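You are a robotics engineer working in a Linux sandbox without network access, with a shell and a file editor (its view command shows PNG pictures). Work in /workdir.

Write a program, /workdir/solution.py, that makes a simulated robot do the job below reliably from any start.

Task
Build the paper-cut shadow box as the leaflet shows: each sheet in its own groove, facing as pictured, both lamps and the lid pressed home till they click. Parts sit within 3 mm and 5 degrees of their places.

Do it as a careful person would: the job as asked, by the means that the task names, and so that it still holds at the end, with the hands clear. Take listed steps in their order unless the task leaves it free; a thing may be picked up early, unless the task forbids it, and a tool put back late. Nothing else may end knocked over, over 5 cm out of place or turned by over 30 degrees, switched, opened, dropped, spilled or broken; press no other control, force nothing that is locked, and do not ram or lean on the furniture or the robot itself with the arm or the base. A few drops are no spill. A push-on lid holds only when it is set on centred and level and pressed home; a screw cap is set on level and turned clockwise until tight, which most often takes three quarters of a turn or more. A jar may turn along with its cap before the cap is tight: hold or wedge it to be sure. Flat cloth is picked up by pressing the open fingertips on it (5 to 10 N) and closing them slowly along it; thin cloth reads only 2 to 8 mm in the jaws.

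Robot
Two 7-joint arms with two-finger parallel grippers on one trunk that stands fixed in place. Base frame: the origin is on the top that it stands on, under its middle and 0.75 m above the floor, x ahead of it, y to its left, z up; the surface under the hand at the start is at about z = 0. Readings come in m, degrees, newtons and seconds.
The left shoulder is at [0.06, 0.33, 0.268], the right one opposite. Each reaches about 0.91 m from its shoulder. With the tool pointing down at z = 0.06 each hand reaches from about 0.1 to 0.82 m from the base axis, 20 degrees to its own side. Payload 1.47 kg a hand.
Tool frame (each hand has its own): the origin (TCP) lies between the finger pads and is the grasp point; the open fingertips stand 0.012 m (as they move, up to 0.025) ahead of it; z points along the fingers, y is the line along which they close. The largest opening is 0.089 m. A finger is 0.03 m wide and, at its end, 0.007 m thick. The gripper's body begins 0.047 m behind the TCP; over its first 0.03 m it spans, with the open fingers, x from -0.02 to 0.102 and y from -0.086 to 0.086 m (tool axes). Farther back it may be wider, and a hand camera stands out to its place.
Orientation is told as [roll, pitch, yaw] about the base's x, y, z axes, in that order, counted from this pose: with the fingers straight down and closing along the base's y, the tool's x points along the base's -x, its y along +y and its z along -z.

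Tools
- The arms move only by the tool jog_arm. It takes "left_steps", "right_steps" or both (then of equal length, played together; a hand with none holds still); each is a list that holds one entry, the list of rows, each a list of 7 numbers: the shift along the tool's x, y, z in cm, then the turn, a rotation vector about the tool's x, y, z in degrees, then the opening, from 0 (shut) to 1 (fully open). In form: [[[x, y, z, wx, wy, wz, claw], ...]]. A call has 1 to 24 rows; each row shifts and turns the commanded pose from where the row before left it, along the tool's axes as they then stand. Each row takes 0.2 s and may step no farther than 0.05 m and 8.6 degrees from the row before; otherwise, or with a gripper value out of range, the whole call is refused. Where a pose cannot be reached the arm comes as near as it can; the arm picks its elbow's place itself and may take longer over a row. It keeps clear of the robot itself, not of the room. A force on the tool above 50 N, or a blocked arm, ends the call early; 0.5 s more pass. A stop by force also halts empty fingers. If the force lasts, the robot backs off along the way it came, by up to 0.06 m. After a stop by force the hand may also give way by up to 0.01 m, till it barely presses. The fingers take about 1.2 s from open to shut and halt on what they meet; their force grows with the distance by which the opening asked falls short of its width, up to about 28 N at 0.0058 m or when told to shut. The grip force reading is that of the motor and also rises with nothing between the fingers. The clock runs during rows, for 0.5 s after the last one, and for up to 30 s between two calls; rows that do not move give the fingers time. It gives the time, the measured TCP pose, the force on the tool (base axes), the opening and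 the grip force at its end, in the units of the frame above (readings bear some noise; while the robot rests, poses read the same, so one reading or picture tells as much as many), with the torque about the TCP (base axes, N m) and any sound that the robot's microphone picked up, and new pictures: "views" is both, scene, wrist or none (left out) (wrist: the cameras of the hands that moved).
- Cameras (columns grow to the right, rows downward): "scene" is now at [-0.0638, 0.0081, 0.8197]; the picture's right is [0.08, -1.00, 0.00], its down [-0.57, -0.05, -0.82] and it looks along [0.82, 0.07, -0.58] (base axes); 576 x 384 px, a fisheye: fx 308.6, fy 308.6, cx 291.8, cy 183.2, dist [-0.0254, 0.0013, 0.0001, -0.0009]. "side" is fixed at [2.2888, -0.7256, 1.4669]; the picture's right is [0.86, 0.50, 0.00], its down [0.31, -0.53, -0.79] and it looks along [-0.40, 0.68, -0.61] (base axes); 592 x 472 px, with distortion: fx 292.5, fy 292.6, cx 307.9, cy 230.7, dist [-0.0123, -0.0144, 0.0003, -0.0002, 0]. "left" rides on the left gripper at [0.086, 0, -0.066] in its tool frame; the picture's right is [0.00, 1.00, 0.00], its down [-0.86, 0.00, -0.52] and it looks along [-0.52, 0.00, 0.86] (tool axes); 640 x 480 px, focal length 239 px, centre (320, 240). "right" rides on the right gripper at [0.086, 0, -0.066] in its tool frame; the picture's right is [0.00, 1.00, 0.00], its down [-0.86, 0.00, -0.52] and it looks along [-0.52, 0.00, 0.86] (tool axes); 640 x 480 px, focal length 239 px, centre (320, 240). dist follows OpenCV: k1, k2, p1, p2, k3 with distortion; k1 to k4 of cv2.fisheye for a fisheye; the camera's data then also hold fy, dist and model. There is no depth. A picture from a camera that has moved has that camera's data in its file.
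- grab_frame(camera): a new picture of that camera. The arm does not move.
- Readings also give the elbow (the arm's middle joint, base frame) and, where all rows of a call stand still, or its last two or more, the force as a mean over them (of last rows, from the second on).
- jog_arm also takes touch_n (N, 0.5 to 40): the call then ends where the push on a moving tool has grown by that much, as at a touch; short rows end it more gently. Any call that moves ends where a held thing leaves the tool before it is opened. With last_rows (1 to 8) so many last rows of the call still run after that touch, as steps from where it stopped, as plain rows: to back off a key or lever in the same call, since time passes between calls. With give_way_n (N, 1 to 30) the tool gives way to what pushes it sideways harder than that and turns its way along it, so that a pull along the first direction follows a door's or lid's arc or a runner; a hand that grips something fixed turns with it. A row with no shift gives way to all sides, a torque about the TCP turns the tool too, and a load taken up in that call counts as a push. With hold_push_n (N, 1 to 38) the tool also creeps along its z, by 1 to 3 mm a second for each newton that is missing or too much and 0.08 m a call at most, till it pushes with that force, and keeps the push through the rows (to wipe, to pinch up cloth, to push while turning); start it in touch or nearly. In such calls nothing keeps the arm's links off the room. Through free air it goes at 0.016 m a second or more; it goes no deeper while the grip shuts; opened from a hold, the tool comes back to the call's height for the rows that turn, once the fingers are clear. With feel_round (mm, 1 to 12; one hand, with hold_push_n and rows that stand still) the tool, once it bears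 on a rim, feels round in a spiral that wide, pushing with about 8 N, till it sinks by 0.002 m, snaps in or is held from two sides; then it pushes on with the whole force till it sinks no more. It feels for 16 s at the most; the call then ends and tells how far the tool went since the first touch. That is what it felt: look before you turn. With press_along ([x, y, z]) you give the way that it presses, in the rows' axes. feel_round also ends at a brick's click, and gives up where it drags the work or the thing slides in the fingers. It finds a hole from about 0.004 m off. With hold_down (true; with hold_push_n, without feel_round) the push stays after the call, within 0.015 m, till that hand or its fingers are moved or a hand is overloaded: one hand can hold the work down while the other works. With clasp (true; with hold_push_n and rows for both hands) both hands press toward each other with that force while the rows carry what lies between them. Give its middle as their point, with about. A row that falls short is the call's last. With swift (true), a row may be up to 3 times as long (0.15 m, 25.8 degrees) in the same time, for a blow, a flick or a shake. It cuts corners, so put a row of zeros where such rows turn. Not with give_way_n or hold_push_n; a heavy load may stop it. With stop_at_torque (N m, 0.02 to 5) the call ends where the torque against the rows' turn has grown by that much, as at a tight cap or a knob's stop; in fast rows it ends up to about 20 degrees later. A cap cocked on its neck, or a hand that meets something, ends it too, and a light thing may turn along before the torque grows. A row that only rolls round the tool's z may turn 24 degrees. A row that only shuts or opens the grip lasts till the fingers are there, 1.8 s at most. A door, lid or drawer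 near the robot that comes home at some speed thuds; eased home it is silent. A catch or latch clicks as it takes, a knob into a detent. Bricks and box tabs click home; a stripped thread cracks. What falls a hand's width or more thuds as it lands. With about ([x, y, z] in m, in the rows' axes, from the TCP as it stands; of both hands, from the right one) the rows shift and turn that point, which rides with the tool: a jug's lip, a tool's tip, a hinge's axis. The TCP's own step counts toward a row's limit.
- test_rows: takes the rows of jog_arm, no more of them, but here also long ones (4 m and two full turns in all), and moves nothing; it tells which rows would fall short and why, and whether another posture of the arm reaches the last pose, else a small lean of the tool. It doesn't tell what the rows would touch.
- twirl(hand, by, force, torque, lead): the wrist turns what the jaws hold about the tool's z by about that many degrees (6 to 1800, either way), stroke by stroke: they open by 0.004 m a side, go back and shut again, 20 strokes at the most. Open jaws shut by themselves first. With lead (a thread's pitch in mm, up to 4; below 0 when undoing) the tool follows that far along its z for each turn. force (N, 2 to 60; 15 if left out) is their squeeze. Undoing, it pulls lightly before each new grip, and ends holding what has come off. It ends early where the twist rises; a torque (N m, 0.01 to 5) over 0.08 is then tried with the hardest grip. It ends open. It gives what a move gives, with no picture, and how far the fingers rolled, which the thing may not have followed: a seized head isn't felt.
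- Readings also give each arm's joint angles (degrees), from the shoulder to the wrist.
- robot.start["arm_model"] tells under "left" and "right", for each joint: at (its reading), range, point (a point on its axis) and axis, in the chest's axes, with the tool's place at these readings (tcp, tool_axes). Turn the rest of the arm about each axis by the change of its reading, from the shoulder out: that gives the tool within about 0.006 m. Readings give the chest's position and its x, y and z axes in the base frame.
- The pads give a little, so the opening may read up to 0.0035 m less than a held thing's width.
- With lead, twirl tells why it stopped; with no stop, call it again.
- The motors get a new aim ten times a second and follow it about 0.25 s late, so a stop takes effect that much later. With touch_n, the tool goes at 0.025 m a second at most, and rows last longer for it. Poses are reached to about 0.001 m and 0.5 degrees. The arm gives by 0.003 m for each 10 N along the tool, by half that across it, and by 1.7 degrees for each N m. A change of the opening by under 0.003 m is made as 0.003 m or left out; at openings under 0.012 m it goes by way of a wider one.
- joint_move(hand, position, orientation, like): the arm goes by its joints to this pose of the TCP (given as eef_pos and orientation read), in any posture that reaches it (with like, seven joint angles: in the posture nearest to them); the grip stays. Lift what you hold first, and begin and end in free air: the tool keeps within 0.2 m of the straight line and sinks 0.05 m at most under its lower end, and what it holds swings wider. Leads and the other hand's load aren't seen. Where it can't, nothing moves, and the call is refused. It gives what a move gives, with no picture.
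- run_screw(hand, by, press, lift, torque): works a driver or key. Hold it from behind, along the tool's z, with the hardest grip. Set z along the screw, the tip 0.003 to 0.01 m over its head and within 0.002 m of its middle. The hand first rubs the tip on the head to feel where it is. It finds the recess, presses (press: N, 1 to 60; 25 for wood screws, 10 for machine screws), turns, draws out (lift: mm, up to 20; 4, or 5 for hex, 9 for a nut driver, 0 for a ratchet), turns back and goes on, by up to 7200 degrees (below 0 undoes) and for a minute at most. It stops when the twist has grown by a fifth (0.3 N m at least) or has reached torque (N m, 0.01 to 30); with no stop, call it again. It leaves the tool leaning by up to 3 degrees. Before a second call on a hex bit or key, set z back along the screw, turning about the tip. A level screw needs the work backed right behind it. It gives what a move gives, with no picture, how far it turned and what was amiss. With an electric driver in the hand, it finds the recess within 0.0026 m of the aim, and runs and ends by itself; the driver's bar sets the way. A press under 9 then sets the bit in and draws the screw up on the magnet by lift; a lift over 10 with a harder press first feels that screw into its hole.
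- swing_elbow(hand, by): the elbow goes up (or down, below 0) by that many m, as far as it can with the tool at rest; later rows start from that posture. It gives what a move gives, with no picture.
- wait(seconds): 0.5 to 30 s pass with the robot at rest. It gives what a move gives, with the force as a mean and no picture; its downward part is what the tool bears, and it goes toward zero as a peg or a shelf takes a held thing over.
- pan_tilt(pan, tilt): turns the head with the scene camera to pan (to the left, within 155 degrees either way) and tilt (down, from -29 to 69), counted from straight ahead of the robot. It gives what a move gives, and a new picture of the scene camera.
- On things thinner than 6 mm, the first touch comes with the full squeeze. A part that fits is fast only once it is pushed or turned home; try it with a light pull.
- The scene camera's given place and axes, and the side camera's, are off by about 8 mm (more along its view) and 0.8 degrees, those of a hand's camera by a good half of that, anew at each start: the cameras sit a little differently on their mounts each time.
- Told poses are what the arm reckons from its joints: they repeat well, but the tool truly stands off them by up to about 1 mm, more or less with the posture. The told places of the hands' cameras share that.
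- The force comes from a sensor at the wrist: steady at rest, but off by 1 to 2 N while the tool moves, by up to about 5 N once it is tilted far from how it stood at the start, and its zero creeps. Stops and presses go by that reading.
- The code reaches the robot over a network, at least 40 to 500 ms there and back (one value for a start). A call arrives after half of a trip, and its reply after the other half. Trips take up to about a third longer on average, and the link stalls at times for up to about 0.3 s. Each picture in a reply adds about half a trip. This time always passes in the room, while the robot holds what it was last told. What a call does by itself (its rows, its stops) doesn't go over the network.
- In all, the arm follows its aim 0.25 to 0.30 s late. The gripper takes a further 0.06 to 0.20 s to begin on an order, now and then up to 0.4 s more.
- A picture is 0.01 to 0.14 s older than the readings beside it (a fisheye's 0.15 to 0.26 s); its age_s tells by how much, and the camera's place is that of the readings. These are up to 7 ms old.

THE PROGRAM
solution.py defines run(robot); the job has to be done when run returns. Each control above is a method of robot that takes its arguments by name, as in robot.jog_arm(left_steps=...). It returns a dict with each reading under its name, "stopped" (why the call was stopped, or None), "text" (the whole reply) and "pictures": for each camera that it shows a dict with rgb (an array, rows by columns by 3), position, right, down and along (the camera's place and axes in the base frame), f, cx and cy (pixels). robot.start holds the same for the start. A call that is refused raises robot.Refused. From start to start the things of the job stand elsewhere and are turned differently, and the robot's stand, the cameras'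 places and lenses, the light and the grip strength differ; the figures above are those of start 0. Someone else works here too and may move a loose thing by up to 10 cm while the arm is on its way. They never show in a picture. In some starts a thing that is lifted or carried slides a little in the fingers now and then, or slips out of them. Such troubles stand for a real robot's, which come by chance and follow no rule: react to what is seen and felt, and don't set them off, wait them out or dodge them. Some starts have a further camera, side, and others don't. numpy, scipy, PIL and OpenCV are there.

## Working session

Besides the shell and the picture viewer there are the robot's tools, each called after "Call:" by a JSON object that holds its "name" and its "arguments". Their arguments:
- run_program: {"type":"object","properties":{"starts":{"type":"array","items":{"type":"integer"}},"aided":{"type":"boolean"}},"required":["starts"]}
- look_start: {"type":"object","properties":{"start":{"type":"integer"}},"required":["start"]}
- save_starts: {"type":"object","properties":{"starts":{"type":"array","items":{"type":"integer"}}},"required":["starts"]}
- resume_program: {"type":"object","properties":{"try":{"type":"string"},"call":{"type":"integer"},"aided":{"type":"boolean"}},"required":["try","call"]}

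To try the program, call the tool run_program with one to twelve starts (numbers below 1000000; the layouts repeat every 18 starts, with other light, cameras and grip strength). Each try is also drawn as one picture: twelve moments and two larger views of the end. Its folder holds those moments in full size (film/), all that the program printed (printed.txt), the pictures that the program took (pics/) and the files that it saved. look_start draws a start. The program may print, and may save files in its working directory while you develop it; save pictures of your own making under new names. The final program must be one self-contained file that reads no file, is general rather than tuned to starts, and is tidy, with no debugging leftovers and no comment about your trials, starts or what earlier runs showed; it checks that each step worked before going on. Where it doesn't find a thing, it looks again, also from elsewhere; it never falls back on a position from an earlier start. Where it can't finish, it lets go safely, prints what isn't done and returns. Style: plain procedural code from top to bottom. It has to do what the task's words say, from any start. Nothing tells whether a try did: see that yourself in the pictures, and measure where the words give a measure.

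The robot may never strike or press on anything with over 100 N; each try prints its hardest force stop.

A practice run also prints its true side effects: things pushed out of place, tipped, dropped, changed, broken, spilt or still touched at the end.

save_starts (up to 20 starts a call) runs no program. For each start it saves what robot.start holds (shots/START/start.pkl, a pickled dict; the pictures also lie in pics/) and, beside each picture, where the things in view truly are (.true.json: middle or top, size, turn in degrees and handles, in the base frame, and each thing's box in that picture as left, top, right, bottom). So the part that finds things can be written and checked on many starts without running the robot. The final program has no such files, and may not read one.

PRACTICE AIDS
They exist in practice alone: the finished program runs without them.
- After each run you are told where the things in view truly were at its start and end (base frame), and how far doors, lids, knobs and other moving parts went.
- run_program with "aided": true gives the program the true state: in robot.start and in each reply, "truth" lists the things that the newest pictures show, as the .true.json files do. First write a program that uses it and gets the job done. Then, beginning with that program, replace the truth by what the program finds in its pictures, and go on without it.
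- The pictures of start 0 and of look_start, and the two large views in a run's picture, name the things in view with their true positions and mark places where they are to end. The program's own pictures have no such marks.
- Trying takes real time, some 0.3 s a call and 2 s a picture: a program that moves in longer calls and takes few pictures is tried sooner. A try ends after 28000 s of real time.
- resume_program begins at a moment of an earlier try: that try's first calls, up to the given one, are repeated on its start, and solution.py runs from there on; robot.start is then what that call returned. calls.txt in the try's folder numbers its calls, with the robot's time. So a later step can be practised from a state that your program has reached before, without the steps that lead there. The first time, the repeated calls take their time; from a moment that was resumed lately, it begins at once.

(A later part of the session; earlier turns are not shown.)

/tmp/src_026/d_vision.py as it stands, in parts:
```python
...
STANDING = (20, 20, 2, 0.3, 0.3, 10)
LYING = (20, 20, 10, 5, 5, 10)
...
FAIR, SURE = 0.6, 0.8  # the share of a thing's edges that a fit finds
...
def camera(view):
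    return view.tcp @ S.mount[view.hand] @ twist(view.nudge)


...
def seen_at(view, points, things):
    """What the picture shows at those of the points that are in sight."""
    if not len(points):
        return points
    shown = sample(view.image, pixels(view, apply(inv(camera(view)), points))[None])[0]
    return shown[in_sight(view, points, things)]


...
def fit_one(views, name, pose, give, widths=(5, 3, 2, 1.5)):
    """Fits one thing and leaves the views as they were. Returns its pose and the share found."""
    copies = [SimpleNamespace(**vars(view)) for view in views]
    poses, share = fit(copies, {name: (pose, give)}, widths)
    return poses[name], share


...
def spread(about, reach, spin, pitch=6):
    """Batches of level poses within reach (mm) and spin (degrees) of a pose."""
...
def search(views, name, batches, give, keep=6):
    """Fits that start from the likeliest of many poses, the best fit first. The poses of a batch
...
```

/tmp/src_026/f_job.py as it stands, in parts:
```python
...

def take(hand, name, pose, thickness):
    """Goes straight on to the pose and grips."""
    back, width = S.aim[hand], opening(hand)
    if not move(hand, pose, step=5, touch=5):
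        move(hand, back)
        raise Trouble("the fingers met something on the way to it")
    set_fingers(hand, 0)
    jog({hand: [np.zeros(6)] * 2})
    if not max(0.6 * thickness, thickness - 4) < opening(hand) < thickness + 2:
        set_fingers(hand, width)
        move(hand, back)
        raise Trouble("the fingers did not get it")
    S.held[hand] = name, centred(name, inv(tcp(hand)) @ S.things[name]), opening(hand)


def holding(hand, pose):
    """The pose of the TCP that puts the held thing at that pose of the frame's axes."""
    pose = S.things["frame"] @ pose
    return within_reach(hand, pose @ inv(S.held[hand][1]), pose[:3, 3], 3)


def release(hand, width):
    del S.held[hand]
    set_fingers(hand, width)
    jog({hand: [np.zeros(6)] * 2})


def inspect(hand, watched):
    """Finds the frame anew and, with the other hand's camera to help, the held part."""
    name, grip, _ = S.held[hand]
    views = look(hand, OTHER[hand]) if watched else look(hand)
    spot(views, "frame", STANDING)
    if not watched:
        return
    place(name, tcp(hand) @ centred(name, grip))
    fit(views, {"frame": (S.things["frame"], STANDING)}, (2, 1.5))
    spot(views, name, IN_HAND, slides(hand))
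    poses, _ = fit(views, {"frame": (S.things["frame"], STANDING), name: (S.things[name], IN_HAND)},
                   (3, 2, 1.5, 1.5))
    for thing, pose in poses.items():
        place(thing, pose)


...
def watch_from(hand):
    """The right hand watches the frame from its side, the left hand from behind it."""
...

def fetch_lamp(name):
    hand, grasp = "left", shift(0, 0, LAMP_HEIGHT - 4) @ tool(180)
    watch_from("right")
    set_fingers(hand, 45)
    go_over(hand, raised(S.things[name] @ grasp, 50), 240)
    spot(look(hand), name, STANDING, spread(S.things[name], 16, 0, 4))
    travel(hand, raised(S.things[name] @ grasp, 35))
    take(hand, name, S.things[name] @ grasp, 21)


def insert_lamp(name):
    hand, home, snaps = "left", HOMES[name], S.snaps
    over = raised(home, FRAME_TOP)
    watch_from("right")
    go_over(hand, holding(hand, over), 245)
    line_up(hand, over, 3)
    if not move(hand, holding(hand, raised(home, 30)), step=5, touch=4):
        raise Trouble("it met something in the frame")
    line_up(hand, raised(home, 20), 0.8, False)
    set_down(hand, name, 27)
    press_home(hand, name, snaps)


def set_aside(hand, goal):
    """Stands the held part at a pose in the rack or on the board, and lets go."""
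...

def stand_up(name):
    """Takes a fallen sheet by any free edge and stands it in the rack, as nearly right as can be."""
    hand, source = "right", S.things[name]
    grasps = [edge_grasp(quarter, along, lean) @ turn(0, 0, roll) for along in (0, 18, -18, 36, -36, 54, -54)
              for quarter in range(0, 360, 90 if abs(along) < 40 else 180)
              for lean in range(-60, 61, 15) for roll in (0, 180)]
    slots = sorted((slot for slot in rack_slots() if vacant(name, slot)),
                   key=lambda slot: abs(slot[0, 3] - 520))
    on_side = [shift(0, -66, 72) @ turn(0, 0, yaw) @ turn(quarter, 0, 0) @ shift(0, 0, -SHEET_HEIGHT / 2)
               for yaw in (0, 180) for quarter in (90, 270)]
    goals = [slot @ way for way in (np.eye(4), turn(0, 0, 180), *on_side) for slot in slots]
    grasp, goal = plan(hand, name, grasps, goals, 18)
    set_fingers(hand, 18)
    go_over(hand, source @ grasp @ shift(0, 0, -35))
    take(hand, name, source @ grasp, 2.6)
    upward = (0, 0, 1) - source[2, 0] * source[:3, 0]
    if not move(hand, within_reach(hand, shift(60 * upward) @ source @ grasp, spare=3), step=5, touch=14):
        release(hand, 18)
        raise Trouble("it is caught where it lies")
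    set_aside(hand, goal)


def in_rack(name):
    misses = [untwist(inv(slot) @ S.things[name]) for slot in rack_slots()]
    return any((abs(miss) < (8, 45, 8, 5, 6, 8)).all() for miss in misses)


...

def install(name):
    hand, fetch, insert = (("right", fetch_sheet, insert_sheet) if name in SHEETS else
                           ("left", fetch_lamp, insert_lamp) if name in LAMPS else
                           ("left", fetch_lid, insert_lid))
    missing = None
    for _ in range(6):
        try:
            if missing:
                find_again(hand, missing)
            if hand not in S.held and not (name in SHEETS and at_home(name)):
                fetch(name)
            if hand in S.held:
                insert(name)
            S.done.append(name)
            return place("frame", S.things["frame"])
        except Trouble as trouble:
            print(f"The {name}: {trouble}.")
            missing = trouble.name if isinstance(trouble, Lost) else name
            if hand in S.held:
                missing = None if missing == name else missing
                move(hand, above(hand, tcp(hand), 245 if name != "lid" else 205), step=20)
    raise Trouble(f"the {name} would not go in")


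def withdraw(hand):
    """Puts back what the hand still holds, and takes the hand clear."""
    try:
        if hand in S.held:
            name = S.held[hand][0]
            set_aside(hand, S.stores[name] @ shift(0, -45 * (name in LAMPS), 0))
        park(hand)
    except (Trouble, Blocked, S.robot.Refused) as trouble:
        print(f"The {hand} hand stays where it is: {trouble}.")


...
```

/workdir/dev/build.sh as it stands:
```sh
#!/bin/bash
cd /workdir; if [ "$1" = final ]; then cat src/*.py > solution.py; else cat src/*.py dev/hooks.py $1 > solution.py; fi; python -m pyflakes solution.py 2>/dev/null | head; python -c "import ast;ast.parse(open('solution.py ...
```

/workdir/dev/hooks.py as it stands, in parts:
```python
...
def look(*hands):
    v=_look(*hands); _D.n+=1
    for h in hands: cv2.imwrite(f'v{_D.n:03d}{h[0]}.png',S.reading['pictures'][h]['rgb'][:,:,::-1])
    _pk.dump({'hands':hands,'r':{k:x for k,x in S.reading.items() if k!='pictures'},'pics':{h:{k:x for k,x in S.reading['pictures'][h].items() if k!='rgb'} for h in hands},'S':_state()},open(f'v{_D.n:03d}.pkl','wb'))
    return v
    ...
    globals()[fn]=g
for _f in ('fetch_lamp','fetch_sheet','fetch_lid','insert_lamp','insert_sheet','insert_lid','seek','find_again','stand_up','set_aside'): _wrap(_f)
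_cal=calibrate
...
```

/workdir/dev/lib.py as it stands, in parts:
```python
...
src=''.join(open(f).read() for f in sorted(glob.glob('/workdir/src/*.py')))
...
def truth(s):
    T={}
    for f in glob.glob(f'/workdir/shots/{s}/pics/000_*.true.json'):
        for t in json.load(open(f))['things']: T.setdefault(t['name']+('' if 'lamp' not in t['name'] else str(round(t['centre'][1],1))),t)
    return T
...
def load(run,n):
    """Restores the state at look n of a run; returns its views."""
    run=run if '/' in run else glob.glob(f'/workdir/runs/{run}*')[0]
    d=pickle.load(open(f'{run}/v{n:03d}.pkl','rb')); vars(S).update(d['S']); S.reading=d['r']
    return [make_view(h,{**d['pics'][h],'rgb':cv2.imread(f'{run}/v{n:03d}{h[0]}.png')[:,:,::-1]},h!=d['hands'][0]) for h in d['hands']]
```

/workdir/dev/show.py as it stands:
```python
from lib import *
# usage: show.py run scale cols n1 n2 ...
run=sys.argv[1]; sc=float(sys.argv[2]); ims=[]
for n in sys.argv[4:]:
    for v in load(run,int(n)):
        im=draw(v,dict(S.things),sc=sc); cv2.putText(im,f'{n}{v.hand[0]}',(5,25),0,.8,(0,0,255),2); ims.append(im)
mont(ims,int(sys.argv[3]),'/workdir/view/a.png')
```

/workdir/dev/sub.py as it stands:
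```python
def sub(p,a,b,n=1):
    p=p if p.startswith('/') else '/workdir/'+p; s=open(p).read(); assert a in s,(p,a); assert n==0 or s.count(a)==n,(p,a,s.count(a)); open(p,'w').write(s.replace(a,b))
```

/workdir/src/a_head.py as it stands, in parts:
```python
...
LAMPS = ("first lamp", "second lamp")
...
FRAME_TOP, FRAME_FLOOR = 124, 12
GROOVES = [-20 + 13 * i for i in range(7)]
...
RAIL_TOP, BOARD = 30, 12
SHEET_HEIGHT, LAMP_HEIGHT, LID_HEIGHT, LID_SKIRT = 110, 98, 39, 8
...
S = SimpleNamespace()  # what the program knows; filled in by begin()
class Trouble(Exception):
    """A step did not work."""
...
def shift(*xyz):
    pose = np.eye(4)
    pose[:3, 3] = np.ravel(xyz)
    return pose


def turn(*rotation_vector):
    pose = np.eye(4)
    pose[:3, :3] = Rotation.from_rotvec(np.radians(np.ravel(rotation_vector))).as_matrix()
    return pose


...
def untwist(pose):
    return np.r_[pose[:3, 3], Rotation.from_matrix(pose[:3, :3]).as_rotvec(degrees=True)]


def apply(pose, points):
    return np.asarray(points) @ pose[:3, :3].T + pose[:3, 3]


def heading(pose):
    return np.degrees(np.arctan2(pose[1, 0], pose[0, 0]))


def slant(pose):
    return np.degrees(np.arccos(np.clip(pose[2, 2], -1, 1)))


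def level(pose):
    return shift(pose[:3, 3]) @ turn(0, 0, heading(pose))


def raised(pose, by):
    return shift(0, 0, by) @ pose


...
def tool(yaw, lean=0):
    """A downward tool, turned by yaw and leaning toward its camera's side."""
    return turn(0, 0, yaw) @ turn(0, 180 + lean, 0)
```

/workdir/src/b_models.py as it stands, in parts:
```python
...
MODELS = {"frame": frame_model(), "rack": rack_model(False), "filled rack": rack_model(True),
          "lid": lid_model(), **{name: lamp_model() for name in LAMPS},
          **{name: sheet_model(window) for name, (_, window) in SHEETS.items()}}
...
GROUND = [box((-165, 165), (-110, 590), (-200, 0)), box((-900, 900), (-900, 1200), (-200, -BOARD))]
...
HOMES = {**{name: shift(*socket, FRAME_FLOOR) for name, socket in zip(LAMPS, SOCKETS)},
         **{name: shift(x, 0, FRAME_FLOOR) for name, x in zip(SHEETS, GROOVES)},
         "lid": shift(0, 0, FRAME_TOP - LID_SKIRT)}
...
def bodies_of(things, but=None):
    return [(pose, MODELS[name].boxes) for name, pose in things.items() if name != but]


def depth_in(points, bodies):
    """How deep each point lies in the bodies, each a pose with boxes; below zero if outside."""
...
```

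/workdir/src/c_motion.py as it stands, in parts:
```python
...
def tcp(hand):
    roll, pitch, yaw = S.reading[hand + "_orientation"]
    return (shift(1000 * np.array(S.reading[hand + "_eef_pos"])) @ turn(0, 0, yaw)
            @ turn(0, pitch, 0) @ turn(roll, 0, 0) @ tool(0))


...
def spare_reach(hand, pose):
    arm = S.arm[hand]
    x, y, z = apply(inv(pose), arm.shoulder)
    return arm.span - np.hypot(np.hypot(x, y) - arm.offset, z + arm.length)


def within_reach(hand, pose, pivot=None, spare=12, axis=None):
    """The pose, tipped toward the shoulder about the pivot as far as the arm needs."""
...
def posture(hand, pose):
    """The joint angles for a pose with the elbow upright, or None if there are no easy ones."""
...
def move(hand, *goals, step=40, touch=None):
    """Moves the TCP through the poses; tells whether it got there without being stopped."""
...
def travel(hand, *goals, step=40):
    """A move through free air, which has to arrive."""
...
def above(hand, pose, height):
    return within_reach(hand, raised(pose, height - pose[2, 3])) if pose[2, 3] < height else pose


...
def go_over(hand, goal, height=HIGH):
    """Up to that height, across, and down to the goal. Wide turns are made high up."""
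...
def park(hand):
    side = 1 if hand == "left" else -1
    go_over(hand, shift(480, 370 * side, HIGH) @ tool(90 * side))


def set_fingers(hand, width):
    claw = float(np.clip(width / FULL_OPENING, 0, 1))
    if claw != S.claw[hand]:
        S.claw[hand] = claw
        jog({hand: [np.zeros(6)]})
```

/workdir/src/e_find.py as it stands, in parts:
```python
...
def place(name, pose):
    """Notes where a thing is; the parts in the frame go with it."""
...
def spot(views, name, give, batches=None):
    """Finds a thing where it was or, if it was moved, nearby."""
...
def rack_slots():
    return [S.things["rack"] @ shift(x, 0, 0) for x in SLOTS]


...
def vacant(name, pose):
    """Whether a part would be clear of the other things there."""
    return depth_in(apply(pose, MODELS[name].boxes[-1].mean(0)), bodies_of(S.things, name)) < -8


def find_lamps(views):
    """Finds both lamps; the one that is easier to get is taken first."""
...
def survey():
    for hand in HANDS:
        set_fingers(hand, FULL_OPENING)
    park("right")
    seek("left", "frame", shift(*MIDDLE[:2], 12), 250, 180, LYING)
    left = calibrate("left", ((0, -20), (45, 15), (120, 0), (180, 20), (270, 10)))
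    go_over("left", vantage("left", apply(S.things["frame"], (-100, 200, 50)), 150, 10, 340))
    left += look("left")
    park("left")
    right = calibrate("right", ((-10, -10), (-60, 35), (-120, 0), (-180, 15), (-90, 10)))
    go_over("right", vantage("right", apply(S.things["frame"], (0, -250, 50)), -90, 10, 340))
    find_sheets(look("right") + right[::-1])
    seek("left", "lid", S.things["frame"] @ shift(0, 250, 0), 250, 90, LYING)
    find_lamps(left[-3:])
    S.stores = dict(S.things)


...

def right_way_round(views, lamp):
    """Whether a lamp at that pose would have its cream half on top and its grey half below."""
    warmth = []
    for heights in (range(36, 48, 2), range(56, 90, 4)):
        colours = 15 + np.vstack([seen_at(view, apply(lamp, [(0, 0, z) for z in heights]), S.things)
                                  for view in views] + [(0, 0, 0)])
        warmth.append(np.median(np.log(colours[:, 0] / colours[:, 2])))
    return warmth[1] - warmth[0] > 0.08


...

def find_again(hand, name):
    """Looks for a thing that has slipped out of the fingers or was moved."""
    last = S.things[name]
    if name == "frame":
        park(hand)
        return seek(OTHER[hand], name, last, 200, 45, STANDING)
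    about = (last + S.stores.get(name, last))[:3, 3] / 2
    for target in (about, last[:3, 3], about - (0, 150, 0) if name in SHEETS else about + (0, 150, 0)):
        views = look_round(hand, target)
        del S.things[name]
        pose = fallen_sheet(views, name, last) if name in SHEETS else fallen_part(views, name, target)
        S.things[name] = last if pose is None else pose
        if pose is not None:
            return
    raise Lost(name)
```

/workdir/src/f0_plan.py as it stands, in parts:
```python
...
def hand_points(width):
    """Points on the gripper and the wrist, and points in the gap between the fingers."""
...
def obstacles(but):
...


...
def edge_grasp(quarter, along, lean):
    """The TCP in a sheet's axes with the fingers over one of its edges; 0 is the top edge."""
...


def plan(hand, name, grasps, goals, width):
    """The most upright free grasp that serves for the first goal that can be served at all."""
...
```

```bash
cd /workdir; python - <<'E'
import sys,re; sys.path.insert(0,'dev')
from sub import sub
s=open('src/e_find.py').read()
a=s.index('def right_way_round'); b=s.index('def find_again')
s=s[:a]+'''def lamp_coloured(views, pose):
    """Whether the pictures show a cream top on a grey body at that pose."""
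    warmth = []
    for heights in (range(36, 49, 2), range(56, 90, 4)):
        colours = [(0, 0, 0)]
        for view in views:
            toward = (inv(pose) @ camera(view))[:2, 3]
            side = [(*(11 * toward / norm(toward)), z) for z in heights]
            colours += list(seen_at(view, apply(pose, side), S.things))
        red, _, blue = np.median(colours, 0) + 15
        warmth.append(np.log(red / blue))
    return warmth[1] - warmth[0] > 0.06


def fallen_part(views, name, about):
    """Finds a lamp or the lid near a place, in each way that it may have come to rest."""
    rests = ([(0, 0, 0), (FRAME_FLOOR, 0, 0), (2, 20, 180), (11, 90, 180), (11 - BOARD, 90, 180)]
             if name in LAMPS else [(z, 0, 90) for z in (0, FRAME_TOP - LID_SKIRT, FRAME_TOP)])
    found = []
    for z, tilt, spin in rests:
        batches = spread(shift(*about[:2], S.things["rack"][2, 3] + z), 150, spin)
        found += search(views, name, (batch @ turn(0, tilt, 0) for batch in batches), LYING, 10)
    for pose, share in sorted(found, key=lambda fitted: -fitted[1]):
        if vacant(name, pose) and (share > 0.45 and lamp_coloured(views, pose) if name in LAMPS else share > FAIR):
            return pose
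    return None


'''+s[b:]
open('src/e_find.py','w').write(s)

sub('src/f_job.py','''def take(hand, name, pose, thickness):
    """Goes straight on to the pose and grips."""
''','''def close_on(hand, pose, thickness):
    """Goes straight on to the pose and grips."""
''')
sub('src/f_job.py','''        raise Trouble("the fingers did not get it")
    S.held''','''        raise Trouble("the fingers did not get it")


def take(hand, name, pose, thickness):
    close_on(hand, pose, thickness)
    S.held''')
sub('src/f_job.py','''        inspect(hand, watched)
        name, grip, _ = S.held[hand]
''','''        inspect(hand, watched)
        if better_place() is not None:
            raise Trouble("the frame stands out of reach")
        name, grip, _ = S.held[hand]
''')
s=open('src/f_job.py').read()
a=s.index('def fetch_lamp'); b=s.index('def insert_lamp')
s=s[:a]+'''def fetch_lamp(name):
    hand = "left"
    if slant(S.things[name]) > 45:
        stand_lamp(name)
    lamp = S.things[name] @ turn(0, 0, heading(S.things["frame"]) - heading(S.things[name]))
    grasp = shift(0, 0, LAMP_HEIGHT - 4) @ tool(180)
    place(name, lamp)
    watch_from("right")
    set_fingers(hand, 45)
    go_over(hand, lamp @ raised(grasp, 50), 240)
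    spot(look(hand), name, STANDING, spread(lamp, 16, 0, 4))
    lamp = S.things[name]
    travel(hand, lamp @ raised(grasp, 35))
    take(hand, name, lamp @ grasp, 21)
    if not move(hand, lamp @ raised(grasp, 30), step=5, touch=14):
        release(hand, 45)
        raise Trouble("it is caught where it stands")


'''+s[b:]
a=s.index('def stand_up'); b=s.index('def in_rack')
s=s[:a]+'''def stand_up(hand, name, grasps, goals, thickness, way_out):
    """Takes a fallen part, draws it out of where it lies and stands it at one of the goals."""
    source, width = S.things[name], thickness + 14
    grasp, goal = plan(hand, name, grasps, goals, width)
    set_fingers(hand, width)
    go_over(hand, source @ grasp @ shift(0, 0, -35))
    take(hand, name, source @ grasp, thickness)
    if not move(hand, within_reach(hand, shift(way_out) @ source @ grasp, spare=3), step=5, touch=14):
        release(hand, width)
        raise Trouble("it is caught where it lies")
    set_aside(hand, goal)


def stand_lamp(name):
    """Draws a lying lamp out lengthwise, as something may rest on it, and stands it where its top lay."""
    source = S.things[name]
    grasps = [shift(0, 0, height) @ tool(yaw, 45) @ shift(0, 0, -back) for height in (72, 60, 45)
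              for back in (27, 29.5) for yaw in (0, 10, -10)]
    foot = level(source @ shift(11, 0, 85) @ turn(0, -90, 0))
    goals = [foot @ turn(0, 0, yaw) for yaw in (180, 135, 225, 90, 270, 45, 315, 0)]
    stand_up("left", name, grasps, goals, 21, 50 * source[:3, 2] + (0, 0, 30))


def stand_sheet(name):
    """Takes a fallen sheet by any free edge and stands it in the rack, as nearly right as can be."""
    source = S.things[name]
    grasps = [edge_grasp(quarter, along, lean) @ turn(0, 0, roll) for along in (0, 18, -18, 36, -36, 54, -54)
              for quarter in range(0, 360, 90 if abs(along) < 40 else 180)
              for lean in range(-60, 61, 15) for roll in (0, 180)]
    slots = sorted((slot for slot in rack_slots() if vacant(name, slot)),
                   key=lambda slot: abs(slot[0, 3] - 520))
    on_side = [shift(0, -66, 72) @ turn(0, 0, yaw) @ turn(quarter, 0, 0) @ shift(0, 0, -SHEET_HEIGHT / 2)
               for yaw in (0, 180) for quarter in (90, 270)]
    goals = [slot @ way for way in (np.eye(4), turn(0, 0, 180), *on_side) for slot in slots]
    stand_up("right", name, grasps, goals, 2.6, 60 * ((0, 0, 1) - source[2, 0] * source[:3, 0]))


'''+s[b:]
s=s.replace("            stand_up(name)\n","            stand_sheet(name)\n")
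s=s.replace("go_over(hand, holding(hand, over), 245)","go_over(hand, holding(hand, over), 300)")
s=s.replace('''def install(name):
''','''def put_back(hand):
    name = S.held[hand][0]
    set_aside(hand, S.stores[name] @ shift(0, -45 * (name in LAMPS), 0))


def slide_frame(goal):
    """Slides the frame along the board by its back wall."""
    hand, grasp = "right", shift(-67, 0, FRAME_TOP + 10) @ tool(-90, 15)
    park("left")
    if hand in S.held:
        put_back(hand)
    set_fingers(hand, 22)
    go_over(hand, raised(S.things["frame"] @ grasp, 70))
    spot(look(hand), "frame", STANDING)
    start = level(S.things["frame"])
    goal = level(raised(goal, (start - goal)[2, 3]))
    travel(hand, raised(start @ grasp, 30))
    close_on(hand, start @ grasp, 6)
    move(hand, goal @ grasp, step=5, touch=14)
    set_fingers(hand, 22)
    place("frame", level(raised(tcp(hand) @ inv(grasp), (start @ grasp - tcp(hand))[2, 3])))
    travel(hand, raised(tcp(hand), 70))
    spot(look(hand), "frame", STANDING)


def install(name):
''')
s=s.replace('''                find_again(hand, missing)
            if hand not''','''                find_again(hand, missing)
            if better_place() is not None:
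                slide_frame(better_place())
            if hand not''')
s=s.replace('''            name = S.held[hand][0]
            set_aside(hand, S.stores[name] @ shift(0, -45 * (name in LAMPS), 0))
        park''','''            put_back(hand)
        park''')
open('src/f_job.py','w').write(s)
open('src/f0_plan.py','a').write('''def leeway(frame):
    """The reach that the arms have to spare for the lid and for the foremost groove."""
    return min(spare_reach("left", frame @ raised(HOMES["lid"], 60) @ tool(0)),
               spare_reach("right", frame @ shift(GROOVES[-1], 0, FRAME_TOP + 8) @ edge_grasp(0, 0, 45)))


def better_place():
    """A free place beside the rack for the frame, if it stands out of reach; else None."""
    now = leeway(S.things["frame"])
    if now >= 0:
        return None
    loose = bodies_of({name: pose for name, pose in S.things.items() if name not in S.done}, "frame")
    places = [S.things["rack"] @ shift(8, y, 0) for y in range(240, 400, 5)]
    places = [pose for pose in places if leeway(pose) > now + 10
              and depth_in(apply(pose, MODELS["frame"].edges[:, :3]), loose).max() < -6]
    return max(places, key=lambda pose: min(leeway(pose), 15), default=None)


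''')
sub('dev/hooks.py',"'stand_up','set_aside')","'stand_up','set_aside','slide_frame')")
E
tail -25 src/f0_plan.py | head -12; cd dev; cat > t14.py <<'E'
from lib import *
for s in (5,23):
    run=f'027_start{s}'
    views=[load(run,k)[0] for k in range(15,19)]
    for l in LAMPS: S.things.pop(l,None)
    about=apply(S.things['rack'],(-90,450,0))
    for l in LAMPS:
        p=fallen_part(views,l,about); S.things[l]=p; print(apply(p,(0,0,49)),slant(p),p[:3,0])
    g=better_place(); print(leeway(S.things['frame']),untwist(g),leeway(g))
    def stand_up(hand,name,grasps,goals,t,w):
        gr,goal=plan(hand,name,grasps,goals,t+14); print('grasp',untwist(S.things[name]@gr),'goal',untwist(goal),untwist(goal@gr))
    del S.things[LAMPS[0]]
    try: stand_lamp(LAMPS[1])
    except Trouble as e: print(e)
E
python t14.py
```

```text
    for goal in goals:
        for grasp in sorted(grasps, key=lambda grasp: -min(slant(source @ grasp), slant(goal @ grasp)) // 10):
            if slant(goal @ grasp) > 115 and free(hand, goal @ grasp, points, others):
                return grasp, goal
    raise Trouble("the fingers cannot get at it where it lies")


def leeway(frame):
    """The reach that the arms have to spare for the lid and for the foremost groove."""
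    return min(spare_reach("left", frame @ raised(HOMES["lid"], 60) @ tool(0)),
               spare_reach("right", frame @ shift(GROOVES[-1], 0, FRAME_TOP + 8) @ edge_grasp(0, 0, 45)))

[522.83 189.69  62.49] 22.302695655719347 [ 0.47  0.83 -0.3 ]
[559.91 145.72  22.87] 90.25487687322527 [-0. -0. -1.]
-55.6431601738517 [654.41 -29.24  11.94  -0.     0.11   3.04] 7.408508980536226
the fingers cannot get at it where it lies
[521.37 189.48  63.85] 22.282062805873874 [-0.55  0.76 -0.34]
[558.37 145.55  23.28] 89.49982163179962 [ 0.01  0.01 -1.  ]
-55.20082136583153 [654.6  -28.14  11.15   0.03   0.24   2.89] 7.393841707932438
the fingers cannot get at it where it lies
```

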